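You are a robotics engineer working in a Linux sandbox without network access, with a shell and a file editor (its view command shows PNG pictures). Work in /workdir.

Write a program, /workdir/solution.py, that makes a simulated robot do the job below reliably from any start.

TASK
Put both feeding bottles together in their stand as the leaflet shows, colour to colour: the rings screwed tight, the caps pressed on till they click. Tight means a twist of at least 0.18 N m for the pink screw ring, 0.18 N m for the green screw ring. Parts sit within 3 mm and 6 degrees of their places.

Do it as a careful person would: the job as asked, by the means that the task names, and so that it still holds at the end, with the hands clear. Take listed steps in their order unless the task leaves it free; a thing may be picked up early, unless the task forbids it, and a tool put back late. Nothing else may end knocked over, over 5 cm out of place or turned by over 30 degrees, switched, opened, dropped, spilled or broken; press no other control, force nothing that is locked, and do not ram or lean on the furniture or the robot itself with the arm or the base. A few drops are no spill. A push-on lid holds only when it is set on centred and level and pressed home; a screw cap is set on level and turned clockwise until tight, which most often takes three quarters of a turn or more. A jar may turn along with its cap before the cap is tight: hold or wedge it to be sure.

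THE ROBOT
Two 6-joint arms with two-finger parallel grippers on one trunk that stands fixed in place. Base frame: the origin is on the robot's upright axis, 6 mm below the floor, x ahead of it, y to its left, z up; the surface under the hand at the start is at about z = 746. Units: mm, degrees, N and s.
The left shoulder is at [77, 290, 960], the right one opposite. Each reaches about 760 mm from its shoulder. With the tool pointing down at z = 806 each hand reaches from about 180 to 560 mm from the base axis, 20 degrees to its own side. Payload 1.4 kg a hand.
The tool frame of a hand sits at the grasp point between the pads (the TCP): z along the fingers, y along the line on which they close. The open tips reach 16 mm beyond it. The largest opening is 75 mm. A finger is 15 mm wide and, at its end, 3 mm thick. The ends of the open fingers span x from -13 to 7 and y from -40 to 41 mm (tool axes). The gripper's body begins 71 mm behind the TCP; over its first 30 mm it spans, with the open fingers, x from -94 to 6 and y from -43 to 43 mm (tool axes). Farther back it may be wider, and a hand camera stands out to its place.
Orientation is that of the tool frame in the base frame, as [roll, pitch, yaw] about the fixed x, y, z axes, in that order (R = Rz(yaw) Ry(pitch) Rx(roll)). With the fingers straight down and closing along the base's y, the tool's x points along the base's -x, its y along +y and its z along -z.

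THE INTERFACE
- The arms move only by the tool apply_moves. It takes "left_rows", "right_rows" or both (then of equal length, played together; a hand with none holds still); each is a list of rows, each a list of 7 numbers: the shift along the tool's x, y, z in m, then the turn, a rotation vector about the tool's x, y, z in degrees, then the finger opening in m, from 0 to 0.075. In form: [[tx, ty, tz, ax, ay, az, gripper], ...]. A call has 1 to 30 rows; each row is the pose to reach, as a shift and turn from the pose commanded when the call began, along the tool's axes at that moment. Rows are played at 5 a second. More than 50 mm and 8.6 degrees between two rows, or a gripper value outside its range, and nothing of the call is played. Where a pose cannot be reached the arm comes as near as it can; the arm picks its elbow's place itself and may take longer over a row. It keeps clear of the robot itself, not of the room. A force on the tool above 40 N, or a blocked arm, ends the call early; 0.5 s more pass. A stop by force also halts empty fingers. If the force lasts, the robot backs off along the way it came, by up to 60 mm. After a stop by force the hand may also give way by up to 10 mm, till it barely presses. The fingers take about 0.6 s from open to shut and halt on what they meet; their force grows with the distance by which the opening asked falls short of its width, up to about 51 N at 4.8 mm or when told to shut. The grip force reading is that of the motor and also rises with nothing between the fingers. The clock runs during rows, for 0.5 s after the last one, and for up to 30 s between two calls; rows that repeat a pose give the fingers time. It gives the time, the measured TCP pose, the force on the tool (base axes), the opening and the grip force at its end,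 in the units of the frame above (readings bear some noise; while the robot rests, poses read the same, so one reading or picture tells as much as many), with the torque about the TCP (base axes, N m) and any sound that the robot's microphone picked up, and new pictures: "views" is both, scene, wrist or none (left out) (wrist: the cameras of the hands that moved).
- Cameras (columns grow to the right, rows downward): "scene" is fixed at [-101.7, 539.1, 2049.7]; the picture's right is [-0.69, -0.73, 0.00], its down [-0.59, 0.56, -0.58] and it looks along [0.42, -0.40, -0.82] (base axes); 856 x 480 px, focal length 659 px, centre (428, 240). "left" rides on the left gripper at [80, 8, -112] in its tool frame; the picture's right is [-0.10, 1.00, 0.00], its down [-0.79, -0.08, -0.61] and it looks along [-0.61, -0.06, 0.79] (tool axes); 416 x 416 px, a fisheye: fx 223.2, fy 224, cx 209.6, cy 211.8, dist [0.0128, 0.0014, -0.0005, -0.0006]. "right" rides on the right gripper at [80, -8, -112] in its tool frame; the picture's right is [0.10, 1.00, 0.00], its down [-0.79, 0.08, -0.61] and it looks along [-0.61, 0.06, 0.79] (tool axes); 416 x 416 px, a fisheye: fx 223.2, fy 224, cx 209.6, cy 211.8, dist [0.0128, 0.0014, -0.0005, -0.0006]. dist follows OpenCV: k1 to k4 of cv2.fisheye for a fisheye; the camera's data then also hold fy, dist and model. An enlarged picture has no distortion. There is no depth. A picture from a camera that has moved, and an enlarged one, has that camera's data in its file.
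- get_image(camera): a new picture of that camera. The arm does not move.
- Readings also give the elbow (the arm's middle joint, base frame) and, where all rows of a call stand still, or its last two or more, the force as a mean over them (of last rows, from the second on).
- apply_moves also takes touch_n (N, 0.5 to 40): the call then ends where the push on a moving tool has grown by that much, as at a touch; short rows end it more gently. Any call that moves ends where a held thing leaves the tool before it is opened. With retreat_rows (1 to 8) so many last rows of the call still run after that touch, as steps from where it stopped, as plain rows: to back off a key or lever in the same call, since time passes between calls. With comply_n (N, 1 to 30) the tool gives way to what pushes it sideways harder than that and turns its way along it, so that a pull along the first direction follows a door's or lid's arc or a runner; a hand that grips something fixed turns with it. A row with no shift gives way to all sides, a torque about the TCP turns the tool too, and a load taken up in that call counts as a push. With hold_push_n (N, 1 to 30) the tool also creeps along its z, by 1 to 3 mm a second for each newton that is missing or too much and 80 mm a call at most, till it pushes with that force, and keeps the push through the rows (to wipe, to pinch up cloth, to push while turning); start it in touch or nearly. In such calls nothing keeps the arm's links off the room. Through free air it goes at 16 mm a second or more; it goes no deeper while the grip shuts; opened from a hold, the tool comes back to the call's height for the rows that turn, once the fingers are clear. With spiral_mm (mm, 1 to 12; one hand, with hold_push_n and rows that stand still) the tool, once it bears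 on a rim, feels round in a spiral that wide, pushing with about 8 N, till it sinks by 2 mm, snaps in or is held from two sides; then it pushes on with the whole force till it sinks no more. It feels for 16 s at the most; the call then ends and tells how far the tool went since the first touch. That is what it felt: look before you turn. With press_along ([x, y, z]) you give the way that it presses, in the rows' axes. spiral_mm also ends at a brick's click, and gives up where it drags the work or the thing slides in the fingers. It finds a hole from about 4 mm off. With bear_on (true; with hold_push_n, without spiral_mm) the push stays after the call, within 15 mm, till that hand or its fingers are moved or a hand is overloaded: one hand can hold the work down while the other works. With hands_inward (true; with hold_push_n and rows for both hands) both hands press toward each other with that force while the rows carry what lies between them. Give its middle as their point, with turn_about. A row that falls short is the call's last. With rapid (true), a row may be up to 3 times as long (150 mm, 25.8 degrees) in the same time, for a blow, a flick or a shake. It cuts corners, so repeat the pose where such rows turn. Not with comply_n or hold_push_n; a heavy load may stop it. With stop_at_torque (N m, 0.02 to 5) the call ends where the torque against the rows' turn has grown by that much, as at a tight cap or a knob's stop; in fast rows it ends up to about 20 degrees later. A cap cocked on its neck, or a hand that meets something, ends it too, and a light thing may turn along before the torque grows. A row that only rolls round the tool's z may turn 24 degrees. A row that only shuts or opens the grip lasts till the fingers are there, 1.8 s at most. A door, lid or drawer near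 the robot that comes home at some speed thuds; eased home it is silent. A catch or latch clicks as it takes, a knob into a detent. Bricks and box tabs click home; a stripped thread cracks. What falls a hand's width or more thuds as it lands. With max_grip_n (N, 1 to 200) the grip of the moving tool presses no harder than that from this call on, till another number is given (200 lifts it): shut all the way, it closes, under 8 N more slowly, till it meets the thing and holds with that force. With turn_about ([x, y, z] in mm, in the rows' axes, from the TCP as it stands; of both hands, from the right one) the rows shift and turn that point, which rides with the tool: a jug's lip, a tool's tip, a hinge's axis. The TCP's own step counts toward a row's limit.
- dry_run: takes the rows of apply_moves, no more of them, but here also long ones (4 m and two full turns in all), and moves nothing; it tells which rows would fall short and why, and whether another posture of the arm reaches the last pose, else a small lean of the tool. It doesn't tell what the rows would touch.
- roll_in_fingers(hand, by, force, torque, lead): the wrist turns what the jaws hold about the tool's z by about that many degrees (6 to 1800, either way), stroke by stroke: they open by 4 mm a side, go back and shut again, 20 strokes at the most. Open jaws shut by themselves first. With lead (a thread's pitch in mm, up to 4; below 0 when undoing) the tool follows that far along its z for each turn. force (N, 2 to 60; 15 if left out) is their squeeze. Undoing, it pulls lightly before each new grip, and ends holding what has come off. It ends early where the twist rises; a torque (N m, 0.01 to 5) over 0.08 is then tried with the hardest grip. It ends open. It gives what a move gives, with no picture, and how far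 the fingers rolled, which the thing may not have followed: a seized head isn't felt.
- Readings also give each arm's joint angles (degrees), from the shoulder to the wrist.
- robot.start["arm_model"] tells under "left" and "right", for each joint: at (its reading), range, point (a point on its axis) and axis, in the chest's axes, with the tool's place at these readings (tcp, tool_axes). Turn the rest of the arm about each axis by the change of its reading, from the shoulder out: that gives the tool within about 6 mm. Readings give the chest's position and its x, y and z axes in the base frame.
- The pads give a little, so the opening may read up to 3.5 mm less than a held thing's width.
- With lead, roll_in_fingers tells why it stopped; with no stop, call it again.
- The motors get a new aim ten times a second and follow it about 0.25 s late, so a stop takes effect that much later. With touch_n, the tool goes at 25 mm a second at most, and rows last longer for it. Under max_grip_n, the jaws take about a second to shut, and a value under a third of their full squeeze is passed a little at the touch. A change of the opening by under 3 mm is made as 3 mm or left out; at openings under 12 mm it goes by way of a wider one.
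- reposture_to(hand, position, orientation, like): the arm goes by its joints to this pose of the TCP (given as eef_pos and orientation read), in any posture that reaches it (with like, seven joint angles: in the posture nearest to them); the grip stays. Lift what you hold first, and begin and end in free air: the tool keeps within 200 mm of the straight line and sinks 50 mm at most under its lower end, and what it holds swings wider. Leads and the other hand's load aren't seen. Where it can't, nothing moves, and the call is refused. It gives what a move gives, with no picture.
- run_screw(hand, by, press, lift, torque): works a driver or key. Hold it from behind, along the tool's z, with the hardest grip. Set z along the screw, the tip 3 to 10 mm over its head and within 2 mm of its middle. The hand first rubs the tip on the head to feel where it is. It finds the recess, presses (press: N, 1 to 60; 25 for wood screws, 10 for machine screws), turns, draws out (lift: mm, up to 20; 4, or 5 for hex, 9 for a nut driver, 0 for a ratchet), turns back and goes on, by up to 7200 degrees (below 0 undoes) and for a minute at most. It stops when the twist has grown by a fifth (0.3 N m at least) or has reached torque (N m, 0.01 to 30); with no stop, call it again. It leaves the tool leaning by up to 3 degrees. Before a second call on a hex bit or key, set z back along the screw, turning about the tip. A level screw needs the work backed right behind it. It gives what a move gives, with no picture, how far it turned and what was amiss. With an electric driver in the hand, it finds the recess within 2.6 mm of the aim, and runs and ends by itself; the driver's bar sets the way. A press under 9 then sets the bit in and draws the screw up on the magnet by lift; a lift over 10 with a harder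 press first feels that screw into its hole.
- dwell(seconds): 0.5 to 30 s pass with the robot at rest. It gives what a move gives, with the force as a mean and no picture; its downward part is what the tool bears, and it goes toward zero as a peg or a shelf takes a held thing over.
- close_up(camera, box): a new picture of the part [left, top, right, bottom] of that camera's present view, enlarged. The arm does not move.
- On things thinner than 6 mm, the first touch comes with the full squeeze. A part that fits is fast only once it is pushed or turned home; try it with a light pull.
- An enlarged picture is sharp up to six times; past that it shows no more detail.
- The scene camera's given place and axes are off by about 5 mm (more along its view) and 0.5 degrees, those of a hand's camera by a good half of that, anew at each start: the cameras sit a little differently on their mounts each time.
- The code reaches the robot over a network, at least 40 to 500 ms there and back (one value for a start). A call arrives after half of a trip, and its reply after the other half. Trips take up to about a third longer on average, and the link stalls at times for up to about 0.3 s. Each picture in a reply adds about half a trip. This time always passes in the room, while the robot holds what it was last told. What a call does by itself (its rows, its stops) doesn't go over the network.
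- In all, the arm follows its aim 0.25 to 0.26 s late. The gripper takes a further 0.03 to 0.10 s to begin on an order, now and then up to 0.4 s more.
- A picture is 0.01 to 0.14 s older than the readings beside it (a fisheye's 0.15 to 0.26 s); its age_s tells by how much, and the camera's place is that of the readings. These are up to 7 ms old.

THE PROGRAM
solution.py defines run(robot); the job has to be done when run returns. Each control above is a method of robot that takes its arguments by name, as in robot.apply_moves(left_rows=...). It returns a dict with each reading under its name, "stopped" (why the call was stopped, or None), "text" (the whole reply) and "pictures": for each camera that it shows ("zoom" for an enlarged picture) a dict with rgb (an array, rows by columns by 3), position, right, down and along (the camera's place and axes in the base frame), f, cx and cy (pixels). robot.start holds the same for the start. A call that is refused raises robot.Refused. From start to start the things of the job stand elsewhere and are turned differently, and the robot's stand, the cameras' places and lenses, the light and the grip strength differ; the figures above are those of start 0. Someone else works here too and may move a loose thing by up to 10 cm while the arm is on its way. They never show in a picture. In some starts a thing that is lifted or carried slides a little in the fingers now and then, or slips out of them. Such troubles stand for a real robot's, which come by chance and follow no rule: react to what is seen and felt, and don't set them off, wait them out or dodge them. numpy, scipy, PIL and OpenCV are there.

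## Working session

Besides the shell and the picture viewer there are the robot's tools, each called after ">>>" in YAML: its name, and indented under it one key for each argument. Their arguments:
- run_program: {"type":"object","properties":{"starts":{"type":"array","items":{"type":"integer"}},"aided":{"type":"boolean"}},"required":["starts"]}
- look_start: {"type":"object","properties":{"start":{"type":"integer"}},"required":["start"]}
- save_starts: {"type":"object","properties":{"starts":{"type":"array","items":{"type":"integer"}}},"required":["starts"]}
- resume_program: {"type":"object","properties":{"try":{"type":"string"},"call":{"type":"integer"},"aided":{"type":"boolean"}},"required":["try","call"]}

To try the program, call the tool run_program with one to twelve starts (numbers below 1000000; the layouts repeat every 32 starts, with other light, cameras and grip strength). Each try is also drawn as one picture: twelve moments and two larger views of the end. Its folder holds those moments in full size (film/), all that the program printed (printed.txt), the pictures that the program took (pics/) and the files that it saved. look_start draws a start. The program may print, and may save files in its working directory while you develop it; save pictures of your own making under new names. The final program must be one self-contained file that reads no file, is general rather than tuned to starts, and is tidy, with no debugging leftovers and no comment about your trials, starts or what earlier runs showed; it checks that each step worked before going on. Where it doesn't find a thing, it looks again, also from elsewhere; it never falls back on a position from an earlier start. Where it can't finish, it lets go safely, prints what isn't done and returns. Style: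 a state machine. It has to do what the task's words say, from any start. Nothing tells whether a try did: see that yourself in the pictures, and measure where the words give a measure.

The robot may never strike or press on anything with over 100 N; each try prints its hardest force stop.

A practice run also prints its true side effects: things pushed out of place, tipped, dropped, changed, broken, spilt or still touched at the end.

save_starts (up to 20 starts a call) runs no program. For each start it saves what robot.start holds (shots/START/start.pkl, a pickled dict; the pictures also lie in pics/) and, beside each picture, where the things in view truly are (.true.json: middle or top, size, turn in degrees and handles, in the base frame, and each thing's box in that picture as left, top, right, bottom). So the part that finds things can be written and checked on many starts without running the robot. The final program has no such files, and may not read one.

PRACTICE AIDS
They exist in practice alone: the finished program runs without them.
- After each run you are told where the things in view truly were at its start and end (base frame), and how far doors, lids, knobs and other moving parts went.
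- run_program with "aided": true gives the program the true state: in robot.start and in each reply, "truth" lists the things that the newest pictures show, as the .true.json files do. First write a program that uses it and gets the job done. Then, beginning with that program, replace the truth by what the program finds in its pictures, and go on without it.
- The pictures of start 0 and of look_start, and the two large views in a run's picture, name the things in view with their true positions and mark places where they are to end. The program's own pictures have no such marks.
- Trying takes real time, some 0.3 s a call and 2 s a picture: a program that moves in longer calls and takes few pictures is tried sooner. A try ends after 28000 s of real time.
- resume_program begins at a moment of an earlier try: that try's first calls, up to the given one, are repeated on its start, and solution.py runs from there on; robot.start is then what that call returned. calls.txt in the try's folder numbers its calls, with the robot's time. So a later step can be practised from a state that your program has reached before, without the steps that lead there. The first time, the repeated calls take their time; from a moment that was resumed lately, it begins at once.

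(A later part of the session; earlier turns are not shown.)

```bash
cd /workdir && grep -v cand runs/023_start7/log.txt
```

```text
3 view left [-19.9  -5.6   4.2 -32.6   0.5   0.4]
5    FOUND wood stand 0
5    saw l wood stand 0.87 1.00 s2 [457.6  16.3 756.2] err [ 4.6 -7.7 -1.8] tilt 0/0
6    FOUND pink ring 0
6    saw l pink ring 0.98 1.00 s1 [434.  412.8 749.7] err [11.  -8.2 -2.3] tilt 0/0
7    FOUND pink cap 0
7    saw l pink cap 1.00 1.00 s1 [ 432.  -139.7  762.6] err [-1.  -7.7 -2.4] tilt 0/0
8    FOUND pink bottle 0
8    saw l pink bottle 0.94 1.00 s2 [ 432.8 -382.3  800. ] err [-6.2 -4.3 -3. ] tilt 0/0
9    FOUND green ring 0
9    saw l green ring 0.98 1.00 s0 [633.2 -25.  748.7] err [  1.2 -10.   -3.3] tilt 0/0
10    FOUND green cap 0
10    saw l green cap 1.00 1.00 s1 [ 590.9 -383.8  762.3] err [-6.1 -8.8 -2.7] tilt 0/0
11    FOUND blue tube 82.3
11    saw l blue tube 0.87 0.91 s0 [364.7 186.  750. ] err [ 5.7 -5.  -2. ] tilt 82/82
12    FOUND blue tube 82.3
12    saw l blue tube 0.95 1.00 s0 [562.3 192.8 750. ] err [ 6.3 -9.2 -2. ] tilt 82/82
13    FOUND amber teat 0
13    saw l amber teat 0.92 1.00 s1 [577.9  38.6 757.6] err [ 2.9 -9.4 -2.4] tilt 0/0
14    FOUND amber teat 0
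14    saw l amber teat 0.84 1.00 s0 [ 511.6 -192.3  757.5] err [-2.4 -7.3 -2.5] tilt 0/0
15    FOUND grey block 0
15    saw l grey block 1.00 1.00 s0 [533.4 319.9 755.5] err [ 8.4 -8.1 -2.5] tilt 0/0
15    FOUND grey leaflet 0
15    saw l grey leaflet 0.83 0.86 s0 [796.2  15.2 870. ] 
15 cpu 3.184294103
16 view left [-44.9   1.9   4.3 -20.2   0.3  -0.7]
17    miss wood stand 0.56 0.98
18    saw l wood stand 0.84 0.98 s1 [455.1  23.3 755.4] err [ 2.1 -0.7 -2.6] tilt 0/0
18    saw l grey leaflet 0.78 0.60 s0 [795.   28.4 869.8] 
19 cpu 0.3936412309999997
20 view left [-40.1  14.   -5.4 -37.2 -14.4  43.4]
21    saw l grey leaflet 0.99 0.73 s0 [793.   30.1 870.2] 
21 cpu 0.2475894430000003
22 view left [  3.   -1.   10.2 -37.8  14.6 -40.4]
23    miss wood stand 0.51 1.00
24    saw l wood stand 0.91 1.00 s0 [453.7  23.9 755.3] err [ 0.7 -0.1 -2.7] tilt 0/0
24 cpu 0.2792566670000003
26 view right [ 20.   -5.7   3.9 -33.2  -0.2  -1.6]
27    saw r grey leaflet 0.99 0.97 s0 [793.2  27.3 871.4] 
27    miss pink ring 0.38 1.00
28    miss pink ring 0.37 1.00
28    LOST pink ring
29    FOUND green bottle 0
29    saw r green bottle 0.90 1.00 s1 [378.5 302.  801.9] err [ 0.5 -1.  -1.1] tilt 0/0
29 cpu 0.5198774679999998
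30 view right [ 45.    2.1   4.6 -18.6  -0.   -2.6]
31    miss wood stand 0.53 0.79
32    saw r wood stand 0.87 0.79 s0 [453.1  24.4 757. ] err [ 0.1  0.4 -1. ] tilt 0/0
32    saw r grey leaflet 0.93 0.74 s0 [795.3  29.4 871.7] 
32 cpu 0.26369412100000034
33 view right [ 40.   13.4  -5.7 -35.4  13.5 -47.6]
34 cpu 0.2013202679999999
35 view right [ -3.   -1.4  10.4 -36.4 -15.5  36. ]
36    miss wood stand 0.27 1.00
37    saw r wood stand 0.90 1.00 s0 [453.1  24.2 756.7] err [ 0.1  0.2 -1.3] tilt 0/0
37 cpu 0.27978384599999995
38 left [-0.11 -0.16 -0.61  5.85 -0.05  1.81  0.    0.06  0.11  0.56  1.01  0.    3.89  2.11 -5.62 -0.04 -0.01 -0.07 -0.65  0.53  0.29  0.18 -0.53  0.  ]
38 right [-0.12 -0.09 -0.44  4.01  1.04  2.17  0.    0.04  0.13  0.56  1.06  0.   -4.72  0.33  3.69  0.23 -0.03 -0.03 -0.54 -0.55  0.15 -0.18 -0.79  0.  ]
38 table 738.8 740.0
38   grey leaflet loose [795.4  29.1 871.4] 
38   wood stand loose [453.1  24.2 756.7] err [ 0.1  0.2 -1.3] tilt 0/0
38   grey block loose [525.5 328.2 756.8] err [ 0.5  0.2 -1.2] tilt 0/0
38   pink bottle loose [ 438.8 -378.2  801.9] err [-0.2 -0.2 -1.1] tilt 0/0
38   green bottle loose [378.5 302.6 801.8] err [ 0.5 -0.4 -1.2] tilt 0/0
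38   blue tube loose [555.7 201.8 751.3] err [-0.3 -0.2 -0.7] tilt 82/82
38   blue tube loose [358.5 190.8 751. ] err [-0.5 -0.2 -1. ] tilt 82/82
38   amber teat loose [ 513.5 -185.4  758.8] err [-0.5 -0.4 -1.2] tilt 0/0
38   amber teat loose [575.4  47.3 758.8] err [ 0.4 -0.7 -1.2] tilt 0/0
38   pink ring lost [424.1 421.5 750.7] err [ 1.1  0.5 -1.3] tilt 0/0
38   green ring loose [632.  -15.5 750.6] err [-0.  -0.5 -1.4] tilt 0/0
38   pink cap loose [ 432.9 -131.7  763.7] err [-0.1  0.3 -1.3] tilt 0/0
38   green cap loose [ 596.8 -375.2  763.7] err [-0.2 -0.2 -1.3] tilt 0/0
```

```bash
cd /workdir && ls && wc -l src/*.py dev/*.py tools/*.py && cat src/10_geometry.py src/20_shapes.py
```

```text
__pycache__
dev
exp
lay.txt
old
pics
runs
shots
solution.py
src
start0
tools
view
  104 src/10_geometry.py
  206 src/20_shapes.py
  246 src/30_vision.py
  152 src/40_kinematics.py
  143 src/50_arm.py
   24 src/55_parts.py
  152 src/60_world.py
  190 src/70_eyes.py
   63 dev/hooks.py
   43 tools/ba0.py
   14 tools/ba1.py
   37 tools/ba2.py
   31 tools/ba3.py
   46 tools/campose.py
   29 tools/colstat.py
   14 tools/dplot.py
   33 tools/fing.py
   14 tools/jan.py
   17 tools/k0.py
   10 tools/lay.py
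   18 tools/layouts.py
   30 tools/layplot.py
   18 tools/lead.py
   23 tools/lead2.py
    8 tools/lib.py
   12 tools/mont.py
   60 tools/prof2.py
   99 tools/proffit.py
    6 tools/trace.py
 1842 total
import itertools
from dataclasses import dataclass, field
from functools import cached_property

import cv2
import numpy as np
from scipy.ndimage import distance_transform_edt, gaussian_filter1d
from scipy.spatial import ConvexHull
from scipy.spatial.distance import cdist
from scipy.spatial.transform import Rotation

# ---------------------------------------------------------------- geometry (mm, degrees)

X, Y, Z = np.eye(3)
norm = np.linalg.norm


def unit(v):
    return v / np.maximum(norm(v, axis=-1, keepdims=True), 1e-9)


def turn(vector):
    """Rotation matrix of a rotation vector."""
    return cv2.Rodrigues(np.radians(np.asarray(vector, float)))[0]


def turn_of(matrix):
    """Rotation vector of a rotation matrix or pose."""
    return Rotation.from_matrix(matrix[:3, :3]).as_rotvec(degrees=True)


def pose(rotation=np.eye(3), position=(0, 0, 0)):
    """A pose as a 4 by 4 matrix, or many of them."""
    result = np.zeros(np.broadcast_shapes(np.shape(rotation)[:-2], np.shape(position)[:-1]) + (4, 4))
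    result[..., :3, :3], result[..., :3, 3], result[..., 3, 3] = rotation, position, 1
    return result


def spin(axis, angles):
    """The pose turned about an axis by an angle, or by each of many angles."""
    radians, cross = np.radians(angles)[..., None, None], np.cross(np.eye(3), axis)
    return pose(np.eye(3) + np.sin(radians) * cross + (1 - np.cos(radians)) * (cross @ cross))


def shift(vector):
    return pose(position=vector)


def inverse(frame):
    return pose(frame[:3, :3].T, -frame[:3, :3].T @ frame[:3, 3])


def apply(frame, points):
    """Points given in a frame, or in each of many frames, seen from outside."""
    origin = frame[:3, 3] if frame.ndim == 2 else frame[..., None, :3, 3]
    return np.asarray(points) @ np.swapaxes(frame[..., :3, :3], -1, -2) + origin


def about(point, vector):
    """The motion that turns by a rotation vector about a point."""
    rotation = turn(vector)
    return pose(rotation, point - rotation @ point)


def nudged(frame, step):
    """A pose shifted by step[:3] and turned about its origin by step[3:], in the outer axes."""
    return pose(turn(step[3:6]) @ frame[:3, :3], frame[:3, 3] + step[:3])


def step_between(start, end):
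    """The step that nudges one pose into another."""
    return np.r_[end[:3, 3] - start[:3, 3], turn_of(end[:3, :3] @ start[:3, :3].T)]


def lever(offset):
    """Changes a step about one point into the same step about a point at that offset."""
    result = np.eye(6)
    result[:3, 3:] = np.radians(np.cross(np.eye(3), offset).T)
    return result


def doubt_of(*deviations):
    """The covariance of independent errors."""
    return np.diag(np.square(np.hstack(deviations), dtype=float))


def angle_between(a, b):
    return np.degrees(np.arctan2(norm(np.cross(a, b)), np.dot(a, b)))


def swing(a, b):
    """The shortest rotation vector that takes direction a to direction b."""
    return unit(np.cross(a, b)) * angle_between(a, b)


def heading(vector):
    return np.degrees(np.arctan2(vector[..., 1], vector[..., 0]))


def circle(radius, height, count=24):
    a = np.linspace(0, 2 * np.pi, count, endpoint=False)
    return np.c_[radius * np.cos(a), radius * np.sin(a), np.full(count, float(height))]


# ---------------------------------------------------------------- shapes of the parts

PAINT, GLASS, HOLLOW = "paint", "glass", "hollow"


@dataclass
class Outline:
    """Points on the edges of a shape, the edges' directions, and the ways out of the shape."""
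    points: np.ndarray
    tangents: np.ndarray
    outward: np.ndarray
    colours: np.ndarray

    def part(self, keep):
        return Outline(self.points[keep], self.tangents[keep], self.outward[keep], self.colours[keep])

    @staticmethod
    def joined(pieces):
        points, tangents, outward, colours = zip(*pieces)
        names = np.repeat(colours, [len(p) for p in points])
        return Outline(np.vstack(points), np.vstack(tangents), np.vstack(outward), names)


class Lathe:
    """A solid of revolution, given as corners (radius, height, kind of the face that follows)."""
    CELL, BORDER = 0.25, 20

    def __init__(self, *corners, rests):
        self.profile = np.array([c[:2] for c in corners], float)
        self.faces = [c[2] if len(c) > 2 else PAINT for c in corners[:-1]]
        self.rests = rests
        self.radius, self.height = self.profile.max(axis=0)
        self.middle = np.array([0, 0, self.height / 2])
        self.size = np.hypot(self.radius, self.height / 2)
        rims = np.array([circle(r, z, 16) for r, z in self.profile])
        self.corners = rims.reshape(-1, 3)
        self.pieces = np.concatenate([rims[:-1], rims[1:]], axis=1)
        self.painted = self.pieces[np.array(self.faces) == PAINT]
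        cells = np.int32(np.round((self.profile + [0, self.BORDER]) / self.CELL))
        section = cv2.fillPoly(np.zeros(cells.max(axis=0)[::-1] + int(self.BORDER / self.CELL), np.uint8), [cells], 1)
        self.distances = np.float32(self.CELL * (distance_transform_edt(1 - section) - distance_transform_edt(section)))

    def distance(self, points):
        """How far points lie outside the solid; below zero inside it."""
        spots = np.stack([points[..., 2] + self.BORDER, np.hypot(points[..., 0], points[..., 1])]) / self.CELL + 0.5
        row, column = (np.clip(spot, 0, count - 1) for spot, count in zip(spots, self.distances.shape))
        near = self.distances[row.astype(int), column.astype(int)]
        return np.copysign(np.hypot(near, self.CELL * np.hypot(spots[0] - row, spots[1] - column)), near)

    def radius_at(self, height):
        inside = self.distances[int(round((height + self.BORDER) / self.CELL))] < 0
        return self.CELL * np.flatnonzero(inside).max()

    @cached_property
    def skin(self):
        """Points spread over the surface."""
        heights = np.linspace(0.5, self.height - 0.5, int(self.height / 11) + 2)
        return np.vstack([circle(self.radius_at(z), z, int(self.radius_at(z) / 4) + 2) for z in heights])

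    def outline(self, eye, colour, spacing):
        """The edges that show from the point eye."""
        radii, heights = self.profile.T
        ways = unit(np.diff(self.profile, axis=0))
        normals = np.c_[ways[:, 1], -ways[:, 0]]
        distance, bearing = np.hypot(eye[0], eye[1]), np.arctan2(eye[1], eye[0])
        pieces = []

        def spun(vector, angles):
            vector = np.broadcast_to(vector, (len(angles), 2))
            return np.stack([vector[:, 0] * np.cos(angles), vector[:, 0] * np.sin(angles), vector[:, 1]], axis=1)

        def faces_eye(i, angles):
            return normals[i, 0] * (distance * np.cos(angles - bearing) - radii[i]) + normals[i, 1] * (eye[2] - heights[i]) > 0

        for i in range(1, len(radii) - 1):
            before, after = self.faces[i - 1], self.faces[i]
            angles = np.arange(0, 2 * np.pi, min(spacing / radii[i], 0.5))
            first, second = faces_eye(i - 1, angles), faces_eye(i, angles)
            if before == after == HOLLOW or ways[i] @ normals[i - 1] > 0.01:
                continue
            if after == HOLLOW:
                shown, outward, name = first, ways[i - 1], "any"
            elif before == HOLLOW:
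                shown, outward, name = second, -ways[i], "any"
            elif before != after:
                shown, outward, name = first & second, ways[i - 1] if before == PAINT else -ways[i], colour
            else:
                shown, outward, name = first != second, normals[i - 1] + normals[i], colour if after == PAINT else "any"
            angles = angles[shown]
            pieces.append((spun(self.profile[i], angles), spun([1, 0], angles + np.pi / 2), spun(outward, angles), name))
        for i in np.flatnonzero(normals[:, 0] > 0.01):
            cosine = (radii[i] - normals[i, 1] * (eye[2] - heights[i]) / normals[i, 0]) / max(distance, 1e-6)
            count = int(norm(self.profile[i + 1] - self.profile[i]) / spacing)
            if abs(cosine) < 1 and count:
                along = self.profile[i] + np.outer((np.arange(count) + 0.5) / count, self.profile[i + 1] - self.profile[i])
                for side in (1, -1):
                    angles = np.full(count, bearing + side * np.arccos(cosine))
                    pieces.append((spun(along, angles), spun(ways[i], angles), spun(normals[i], angles),
                                   colour if self.faces[i] == PAINT else "any"))
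        edges = Outline.joined(pieces)
        steps = np.arange(1.5, 50, 2.0)[:, None] * unit(eye - edges.points)[:, None]
        covered = self.distance(edges.points[:, None] + steps).min(axis=1) < -0.4
        if GLASS not in self.faces:
            covered |= (self.distance(edges.points[:, None] - steps).min(axis=1) < -0.4) & (edges.colours != "any")
        return edges.part(~covered)


class Squashed:
    """A soft shape that the fingers have narrowed along its y axis."""

    def __init__(self, shape, share):
        self.shape, self.factors = shape, np.array([1, share, 1])
        self.middle, self.size = shape.middle, shape.size

    def outline(self, eye, colour, spacing):
        edges = self.shape.outline(eye / self.factors, colour, spacing)
        return Outline(edges.points * self.factors, edges.tangents * self.factors, edges.outward, edges.colours)


class Convex:
    """The convex solid round some corners."""
    rests = (0,)

    def __init__(self, corners):
        self.corners = np.array(corners, float)
        self.hull = ConvexHull(self.corners)
        self.planes = np.unique(np.round(self.hull.equations, 4), axis=0)
        self.middle = (self.corners.min(axis=0) + self.corners.max(axis=0)) / 2
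        self.size = norm(self.corners - self.middle, axis=1).max()
        self.pieces = self.painted = self.corners[None]

    def distance(self, points):
        return (points @ self.planes[:, :3].T + self.planes[:, 3]).max(axis=-1)

    def border(self, eye):
        """The ends of the edges that bound the solid as seen from the point eye."""
        facing = self.hull.equations @ np.r_[eye, 1] > 0
        return [self.corners[np.delete(self.hull.simplices[i], k)]
                for i in np.flatnonzero(facing) for k in range(3) if not facing[self.hull.neighbors[i, k]]]

    def outline(self, eye, colour, spacing):
        border, pieces = self.border(eye), []
        for start, end in border:
            count = int(norm(end - start) / spacing) + 1
            points = start + np.outer((np.arange(count) + 0.5) / count, end - start)
            pieces.append((points, np.tile(unit(end - start), (count, 1)), unit(points - np.mean(border, axis=(0, 1))), colour))
        return Outline.joined(pieces)


class LeafletShape(Convex):
    """A board that leans back along its x axis. Only its lower part shows against the table."""
    HALF_WIDTH, DEPTH, TOP = 210, 193, np.array([142, 0, 265])

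    def __init__(self):
        super().__init__([point + side * self.HALF_WIDTH * Y for point in (0 * X, self.DEPTH * X, self.TOP) for side in (1, -1)])

    def border(self, eye):
        left, right = self.HALF_WIDTH * Y, -self.HALF_WIDTH * Y
        return [(left, right), (left, left + 0.4 * self.TOP), (right, right + 0.4 * self.TOP)]


class StandShape(Convex):
    """The wooden stand: its x axis runs from the pink hole to the green one."""
    HOLES = {"pink": -52 * X, "green": 52 * X}
    MARK_RADII = (29.5, 37.0)
    RADIUS, HEIGHT = 47.0, 36.0

    def __init__(self):
        super().__init__(np.vstack([circle(self.RADIUS, z, 16) + hole for hole in self.HOLES.values() for z in (0, self.HEIGHT)]))

    def outline(self, eye, colour, spacing):
        pieces = []
        for (name, hole), (radius, way) in itertools.product(self.HOLES.items(), zip(self.MARK_RADII, (-1, 1))):
            radial = circle(1, 0, max(12, int(6.3 * radius / spacing)))
            pieces.append((hole + radius * radial + self.HEIGHT * Z, np.cross(Z, radial), way * radial, name))
        return Outline.joined(pieces)


def box(*spans):
    return Convex(list(itertools.product(*spans)))


# The rests are the tilts of a part's axis at which it can stand or lie on the table.
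SHAPES = {
    "stand": StandShape(),
    "leaflet": LeafletShape(),
    "block": box((-60, 60), (-28, 28), (0, 36)),
    "bottle": Lathe((0, 0, GLASS), (23.5, 0, GLASS), (26, 2.5, GLASS), (26.15, 60, PAINT), (26.15, 92, GLASS),
                    (26, 98, GLASS), (23.7, 104, GLASS), (17.5, 111, GLASS), (18, 114, GLASS), (18, 126, GLASS),
                    (15.8, 126, HOLLOW), (15.8, 110, HOLLOW), (0, 110), rests=(0, 90, 180)),
    "tube": Lathe((0, 0), (3.8, 0), (5, 2), (5, 80), (14.6, 92), (15, 98), (18, 98), (18, 104), (9.5, 104),
                  (9.2, 108.7), (7.6, 112), (0, 112), rests=(82.3,)),
    "teat": Lathe((0, 0), (18, 0), (18, 2.6), (13.7, 2.6), (13.2, 13.5), (12.6, 15.5), (10.5, 20.9), (5.9, 26.7),
                  (5.5, 30.6), (6, 34.9), (4.5, 38.8), (0, 40), rests=(0, 110.4)),
    "ring": Lathe((19, 20.5, HOLLOW), (19, 0), (24.4, 0), (24.4, 16.2), (22, 16.2), (22, 21.8), (20.8, 23.5),
                  (14, 23.5, HOLLOW), (14, 20.5, HOLLOW), (19, 20.5), rests=(0, 90, 180)),
    "cap": Lathe((0, 0), (25, 0), (25, 28.4), (22.6, 40.3), (17.2, 48.9), (0, 50), rests=(0, 90, 101.4, 180)),
}


def resting(shape, tilt, bearing):
    """The pose of a shape that rests on the plane z = 0 with its middle over the origin."""
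    frame = spin(Z, bearing) @ spin(Y, tilt)
    return shift(-np.r_[apply(frame, shape.middle)[:2], apply(frame, shape.corners)[:, 2].min()]) @ frame
```

```bash
cd /workdir && cat src/40_kinematics.py src/50_arm.py src/55_parts.py
```

```text
# ---------------------------------------------------------------- the build of an arm

SIDES = {"left": 1, "right": -1}
JOINT_AXES = np.array([Z, Y, Y, Y, X, Z])
JOINT_PLACES = shift(np.array([(0, 0, 0), (20, 0, 0), (0, 0, 264), (245, 0, 60), (0, 0, -74), (0, 0, 0)]))
TOOL = spin(Y, 180) @ shift((44, 0, 166.3))
LOWEST = np.array([-140, -84, -71, -172, -85, -116])
HIGHEST = np.array([140, 115, 82, -4, 85, 116])
LINK_MASSES = ((1, 1.4, (0, 0, 132)), (2, 1.0, (122, 0, 30)), (3, 0.45, (0, 0, 0)), (4, 0.4, (0, 0, 0)), (5, 0.8, (-9, 0, -56)))
WIDE_OPEN = 75.0
SHELF = box((-90, 170), (-440, 440), (790, 858))

# Balls (x, y, z, radius) that fill a finger from its inner face, the rest of the hand, and links of the arm.
FINGER_BALLS = np.array([(x, r, z, r + slack) for x, z, r, slack in (
    (-4, 14, 2, 0), (5, 10.5, 2, 0), (-10, 8, 2, 0), (-2, 5, 2.5, 0), (4.5, 2, 2.5, 0), (-16, -1, 3, 0), (-6, -3, 3, 0),
    (3.5, -8, 3.5, 0), (-24, -10, 3.5, 0), (-11, -12, 4, 0), (2, -19, 5, 1), (-34, -22, 6, 1), (-17, -23, 6, 1),
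    (0, -32, 8, 1), (-48, -34, 9, 1), (-24, -36, 9, 1), (-4, -50, 12, 2), (-28, -52, 12, 2), (-50, -52, 12, 2),
    (-68, -49, 12, 2), (-85, -54, 12, 2))])
CAMERA_BALLS = np.vstack([[0, 0, 0, 15], np.c_[apply(spin(Y, -37.6), box(*[(-11, 11)] * 3).corners), np.full(8, 5)]]) + [85, 8, -119, 0]
HAND_BALLS = np.vstack([
    [(x, y, -81, 24) for x in (-12, -44, -76) for y in (-26, 0, 26)],
    [(x, y, z, 11) for x in (1, -86) for y in (-39, 39) for z in (-68, -93)],
    [(-44, 0, z, 35) for z in (-115, -145, -175)],
    [(x, 4, -116, 10) for x in (0, 20, 40, 60)],
    CAMERA_BALLS])
LINK_BALLS = {1: np.array([(0, 0, z, 52) for z in (0, 66, 132, 198, 264)]),
              2: np.array([(x, 0, 60, 46) for x in (0, 50, 100, 150, 200, 245)]),
              3: np.array([(30, 0, -35, 40), (46, 0, -88, 38)])}


def link_frames(angles):
    """The frames after each joint, from the shoulder, for one set of joint angles or many."""
    turns = (place @ spin(axis, angle) for place, axis, angle in zip(JOINT_PLACES, JOINT_AXES, np.moveaxis(angles, -1, 0)))
    return list(itertools.accumulate(turns, np.matmul))


def tool_frame(angles):
    return link_frames(angles)[-1] @ TOOL


def joint_angles(tools):
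    """The joint angles for tool poses. Beyond its reach, the elbow comes out straight and so past its limit."""
    wrist = tools @ inverse(TOOL)
    bearing = heading(wrist[..., :3, 3])
    wrist = spin(Z, -bearing) @ wrist
    pitch = np.arctan2(wrist[..., 0, 2], wrist[..., 2, 2])
    out, up = wrist[..., 0, 3] - 20 + 74 * np.sin(pitch), wrist[..., 2, 3] + 74 * np.cos(pitch)
    upper, fore = 264, np.hypot(245, 60)
    bend = np.arccos(np.clip((out ** 2 + up ** 2 - upper ** 2 - fore ** 2) / (2 * upper * fore), -1, 1))
    shoulder = np.arctan2(out, up) - np.arctan2(fore * np.sin(bend), upper + fore * np.cos(bend))
    elbow = bend - np.arctan2(245, 60)
    lean, roll = np.arcsin(np.clip(-wrist[..., 1, 2], -1, 1)), np.arctan2(wrist[..., 1, 0], wrist[..., 1, 1])
    return np.degrees(np.stack([np.radians(bearing), shoulder, elbow, pitch - shoulder - elbow, lean, roll], axis=-1))


def jacobian(angles):
    """The step of the tool for one degree of each joint."""
    frames = np.array(link_frames(angles))
    axes = np.einsum("jab,jb->ja", frames[:, :3, :3], JOINT_AXES)
    return np.c_[np.radians(np.cross(axes, (frames[-1] @ TOOL)[:3, 3] - frames[:, :3, 3])), axes].T


def joint_torques(angles, wrench):
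    """The joint torques (N m) with which the tool exerts a force and a torque."""
    return jacobian(angles).T @ np.r_[np.degrees(wrench[:3]) / 1000, wrench[3:]]


def weight_torques(angles):
    """The torque of the arm's own weight on each joint (N m)."""
    frames = np.array(link_frames(angles))
    axes = np.einsum("jab,jb->ja", frames[:, :3, :3], JOINT_AXES)
    return sum((np.arange(6) <= link) * np.cross(axes, apply(frames[link], place) - frames[:, :3, 3])[:, 2] * -0.00981 * mass
               for link, mass, place in LINK_MASSES)


def hand_balls(side, opening):
    finger = FINGER_BALLS + [0, opening / 2, 0, 0]
    return np.vstack([finger, finger * [1, -1, 1, 1], HAND_BALLS * [1, side, 1, 1]])


class ArmModel:
    """Where an arm and its camera truly are. Its errors are learnt from the pictures."""
    OFFSETS, SAG, PLAY, MOUNT, BASE = (slice(6 * i, 6 * i + 6) for i in range(5))
    BACKLASH = np.array([0.15, 0.08, 0.01, 0.05, 0.11, 0.08])
    PLAY_SIZE = np.array([0.06, 0.07, 0.07, 0.14, 0.14, 0.12])
    # In this posture the readings give the tool's true position, whatever the joints' errors are.
    ZEROED = np.array([-3.3, 29.5, -22.1, -7.4, 0, -1.7])

    def __init__(self, name):
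        self.name, self.side = name, SIDES[name]
        self.shoulder = shift((60, 300 * self.side, 960))
        self.zeroed = self.ZEROED * [self.side, 1, 1, 1, 1, self.side]
        self.zeroed_torques = weight_torques(self.zeroed)
        self.errors = np.r_[0, 0, -0.6, 1.5, 0, 0, 0, 0.05, 0.12, 0.55, 1.0, 0, np.zeros(12),
                            -0.6, 0.5 * self.side, 0.2, 0.2 * self.side, 0.15 * self.side - 0.65, 0]
        self.readings, self.torques, self.ways = self.zeroed, self.zeroed_torques, np.zeros(6)
        self.opening = WIDE_OPEN
        self.loads = {}
        self.nudge(0)

    def first_doubt(self):
        doubt = doubt_of((0.5, 0.6, 0.8, 3.5, 1.8, 2.5), (0, 0.03, 0.1, 0.25, 0.45, 0), self.PLAY_SIZE,
                         (2.2, 2.2, 2.2, 0.25, 0.25, 0.25), (0.8, 0.8, 1.0, 0.15, 0.15, 0))
        view = np.array([-0.61, 0, 0.79, 0, 0, 0])
        doubt[self.MOUNT, self.MOUNT] += 25 * np.outer(view, view)
        return doubt

    def _true(self, errors):
        """The true frame of the shoulder, and the true joint angles, with these errors."""
        base = nudged(self.shoulder, errors[self.BASE] * [0, 0, 0, 1, 1, 1])
        zeroed = self.zeroed + errors[self.OFFSETS] + errors[self.SAG] * self.zeroed_torques
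        base[:3, 3] += errors[self.BASE][:3] + (self.shoulder @ tool_frame(self.zeroed) - base @ tool_frame(zeroed))[:3, 3]
        return base, (self.readings + errors[self.OFFSETS] + errors[self.SAG] * self.torques + errors[self.PLAY]
                      - self.BACKLASH * self.ways)

    def nudge(self, step):
        self.errors = self.errors + step
        self.base, self.angles = self._true(self.errors)
        self.tool = self.base @ tool_frame(self.angles)
        for thing, hold in self.loads.items():
            thing.pose = self.tool @ hold

    def camera(self, mount, change=0):
        """The true pose of a camera that is said to sit at mount on the tool."""
        base, angles = self._true(self.errors + change)
        return base @ tool_frame(angles) @ nudged(mount, (self.errors + change)[self.MOUNT])

    def camera_slopes(self, mount):
        """The step of the camera for each of the errors."""
        camera = self.camera(mount)
        return np.array([step_between(camera, self.camera(mount, change)) for change in 0.01 * np.eye(len(self.errors))]).T / 0.01

    def angles_for(self, tools):
        return joint_angles(inverse(self.base) @ tools)

    def readings_for(self, angles):
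        readings = angles - self.errors[self.OFFSETS] - self.errors[self.PLAY] + self.BACKLASH * self.ways
        return readings - self.errors[self.SAG] * weight_torques(readings)

    def leeway(self, angles):
        """How far each joint is from its limits, both truly and as it is read."""
        offsets = self.errors[self.OFFSETS]
        return np.minimum(angles - np.maximum(offsets, 0) - LOWEST, HIGHEST - angles + np.minimum(offsets, 0))

    def balls(self, angles, opening):
        """Centres and radii of balls that fill the arm."""
        frames = link_frames(angles)
        groups = [(frames[-1] @ TOOL, hand_balls(self.side, opening))] + [(frames[i], balls) for i, balls in LINK_BALLS.items()]
        return (np.concatenate([apply(self.base @ frame, balls[:, :3]) for frame, balls in groups], axis=-2),
                np.concatenate([balls[:, 3] for _, balls in groups]))


# ---------------------------------------------------------------- moving an arm

class Trouble(Exception):
    """A step did not work as planned."""


class Arm(ArmModel):
    """Moves a soft arm with friction: each joint is commanded ahead of where it is to be."""
    FRICTION = np.array([0.4, 1.7, 1.1, 1.3, 0.95, 0.8])
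    STIFFNESS = np.radians([80, 80, 80, 10, 10, 10])
    SWEEP = np.array([7.0, 7.0, 6.0, 4.5, 4.0, 3.5])
    ERROR_WEIGHTS = np.array([1, 1, 0.6, 0.6, 0.6, 0.3])

    def __init__(self, name, body):
        super().__init__(name)
        self.body = body
        self.breakaway = np.array([[0.45, 2.1, 1.4, 1.3, 1.0, 0.9], [0.45, 1.6, 1.0, 1.4, 1.1, 0.9]])
        self.read(body.robot.start)
        self.command, self.gap, self.in_step = self.readings, WIDE_OPEN, True

    def read(self, reply):
        joints = reply[f"{self.name}_joint angles"]
        readings = np.array([-self.side * joints[0], joints[1], joints[3] - 90, joints[4] - 90,
                             self.side * (joints[5] - 90), self.side * joints[6]])
        rotation = Rotation.from_euler("xyz", reply[f"{self.name}_orientation"], degrees=True).as_matrix()
        miss = step_between(self.shoulder @ tool_frame(readings), pose(rotation, reply[f"{self.name}_eef_pos"]))
        slopes = jacobian(readings)
        readings = readings + np.linalg.solve(slopes.T @ slopes + 2 * np.eye(6), slopes.T @ miss)
        self.ways = np.clip(self.ways + (readings - self.readings) / 0.12, -1, 1)
        self.readings, self.torques, self.reply = readings, weight_torques(readings), reply
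        self.opening = reply[f"{self.name}_grip_width"]
        self.wrench = np.r_[reply[f"{self.name}_wrist_force"], reply[f"{self.name}_torque"]]
        self.nudge(0)

    def play(self, commands, rest=1, **options):
        """Plays joint commands as rows, in as many calls as it takes."""
        steps = []
        for start, end in itertools.pairwise([self.command, *np.clip(commands, LOWEST, HIGHEST)]):
            step = step_between(tool_frame(start), tool_frame(end))
            steps.extend(np.linspace(start, end, int(max(norm(step[:3]) / 45, norm(step[3:]) / 8)) + 2)[1:])
        steps += steps[-1:] * rest
        while steps:
            moves = inverse(tool_frame(self.command)) @ tool_frame(np.array(steps[:30]))
            rows = [np.r_[move[:3, 3] / 1000, turn_of(move), self.gap / 1000].tolist() for move in moves]
            rows = list(itertools.takewhile(lambda row: norm(row[3:6]) < 165, rows))
            reply = self.body.call("apply_moves", **{f"{self.name}_rows": rows}, **options)
            self.command, steps = steps[len(rows) - 1], steps[len(rows):]
            if reply["stopped"] or "out of reach" in reply["text"]:
                self.command, self.in_step = self.readings, bool(reply["stopped"])
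                raise Trouble(reply["stopped"] or f"the {self.name} arm fell short")

    def get_in_step(self):
        """Makes the commanded pose known again after rows that fell short."""
        if not self.in_step:
            try:
                self.body.call("reposture_to", hand=self.name, position=self.reply[f"{self.name}_eef_pos"],
                               orientation=self.reply[f"{self.name}_orientation"], like=self.reply[f"{self.name}_joint angles"])
            except Trouble:
                return
            self.command, self.in_step = self.readings, True

    def follow(self, path, push=0.0, **options):
        """Goes through true joint angles, one set a row, while the tool pushes down with that force."""
        readings = [self.readings] + [self.readings_for(angles) for angles in path]
        lead, commands = np.clip(self.command - self.readings, -self.FRICTION, self.FRICTION) * 0.3, []
        for start, end in itertools.pairwise(readings):
            share = np.minimum(abs(end - start) / 0.1, 1)
            lead = (1 - share) * lead + share * 0.85 * self.FRICTION * np.sign(end - start)
            commands.append(end + lead + joint_torques(end + self.errors[self.OFFSETS], np.r_[-push * Z, 0, 0, 0]) / self.STIFFNESS)
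        self.play(commands, **options)

    def travel(self, waypoints, pace=30):
        """Goes by way of sets of true joint angles, gently at both ends."""
        points = np.array([self.angles, *waypoints])
        lengths = np.r_[0, np.cumsum(norm(np.diff(points, axis=0) * self.SWEEP, axis=1))]
        count = int(lengths[-1] / pace) + 3
        gone = np.cumsum(np.minimum(np.minimum(np.arange(count), np.arange(count)[::-1]) + 0.7, 3))
        self.follow(np.array([np.interp(gone / gone[-1] * lengths[-1], lengths, joint) for joint in points.T]).T, rest=2)

    def line(self, target, pace=12, push=0.0):
        """Takes the tool straight to a pose, by about pace mm a row."""
        step = step_between(self.tool, target)
        count = int(max(norm(step[:3]) / pace, norm(step[3:]) / 4)) + 2
        self.follow(self.angles_for(np.array([nudged(self.tool, step * share) for share in np.linspace(0, 1, count)[1:]])), push, rest=2)

    def settle(self, target, tolerance=1.0, point=np.zeros(3), tries=10):
        """Jogs the joints that help most till the tool, judged at a point in its frame, is at the target."""
        goal, joints = self.angles_for(target), np.arange(6)
        for _ in range(tries):
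            slopes = self.ERROR_WEIGHTS[:, None] * (lever(self.tool[:3, :3] @ point) @ jacobian(self.angles))
            error, effects = slopes @ (goal - self.angles), (slopes ** 2).sum(axis=0)
            if norm(error) < tolerance:
                return
            jogs = []
            for chosen in list(itertools.product((0, 1), repeat=6))[1:]:
                used = slopes * chosen
                jog = np.linalg.solve(used.T @ used + np.diag(0.02 * effects), used.T @ error)
                jogs.append((norm(used @ jog - error) ** 2 + effects * chosen @ (0.02 * jog ** 2 + (0.05 * self.FRICTION) ** 2), jog))
            jog = min(jogs, key=lambda option: option[0])[1]
            ways, rising, before = np.sign(jog), np.int32(jog > 0), self.readings
            calm = before + np.where(ways, jog + 0.3 * ways * self.FRICTION, np.clip(self.command - before, -0.5 * self.FRICTION, 0.5 * self.FRICTION))
            peak = np.where(ways, before + jog + ways * self.breakaway[rising, joints], calm)
            self.play([calm, peak, peak, calm], rest=0)
            learnt = self.breakaway[rising, joints] + 0.7 * ways * (jog - self.readings + before)
            self.breakaway[rising, joints] = np.clip(learnt, 0.5 * self.FRICTION, 2 * self.FRICTION)
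            tolerance *= 1.06

    def relax(self):
        """Stops pushing on whatever the tool touches."""
        for _ in range(3):
            if np.any(abs(self.command - self.readings) > 0.7 * self.FRICTION):
                self.play(np.linspace(self.command, self.readings, 3)[1:], rest=0)

    def shut(self, force):
        self.gap = 0.0
        self.play([self.command], max_grip_n=force)

    def open(self):
        self.relax()
        self.gap, self.loads = WIDE_OPEN, {}
        self.play([self.command], rest=0)


class Body:
    """The robot with its two arms."""

    def __init__(self, robot):
        self.robot = robot
        self.arms = [Arm(name, self) for name in SIDES]
        self.sounds = []

    def call(self, control, **arguments):
        try:
            reply = getattr(self.robot, control)(**arguments)
        except self.robot.Refused as refusal:
            raise Trouble(f"{control} was refused: {refusal}") from refusal
        if "left_eef_pos" in reply:
            for arm in self.arms:
                arm.read(reply)
        self.sounds += [line for line in reply["text"].splitlines() if line.startswith("heard")]
        return reply


# ---------------------------------------------------------------- how the parts are handled

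@dataclass
class Part:
    """How a kind of part is held and put in its place. Lengths are in mm, forces in N."""
    colour: str      # None where it has the colour of its bottle
    seat: float      # height of its underside over the table once it is in place
    holds: tuple     # heights on its axis where the pads may take it, the best first
    squeeze: float   # grip force
    hover: float     # height over its seat at which it is clear of what it goes on
    entry: float     # height over its seat at which it has to be lined up well
    release: float   # height over its seat at which it is let go, or begins to bear


# In the order of the leaflet.
PARTS = {
    "bottle": Part(None, seat=8, holds=(86, 40), squeeze=30, hover=52, entry=34, release=1),
    "tube": Part("blue", seat=36, holds=(101, 66, 35), squeeze=20, hover=116, entry=24, release=9),
    "teat": Part("amber", seat=140, holds=(13,), squeeze=6, hover=30, entry=12, release=4),
    "ring": Part(None, seat=121.3, holds=(12.5,), squeeze=30, hover=74, entry=27, release=5.5),
    "cap": Part(None, seat=138, holds=(19,), squeeze=14, hover=58, entry=13, release=3),
}
```

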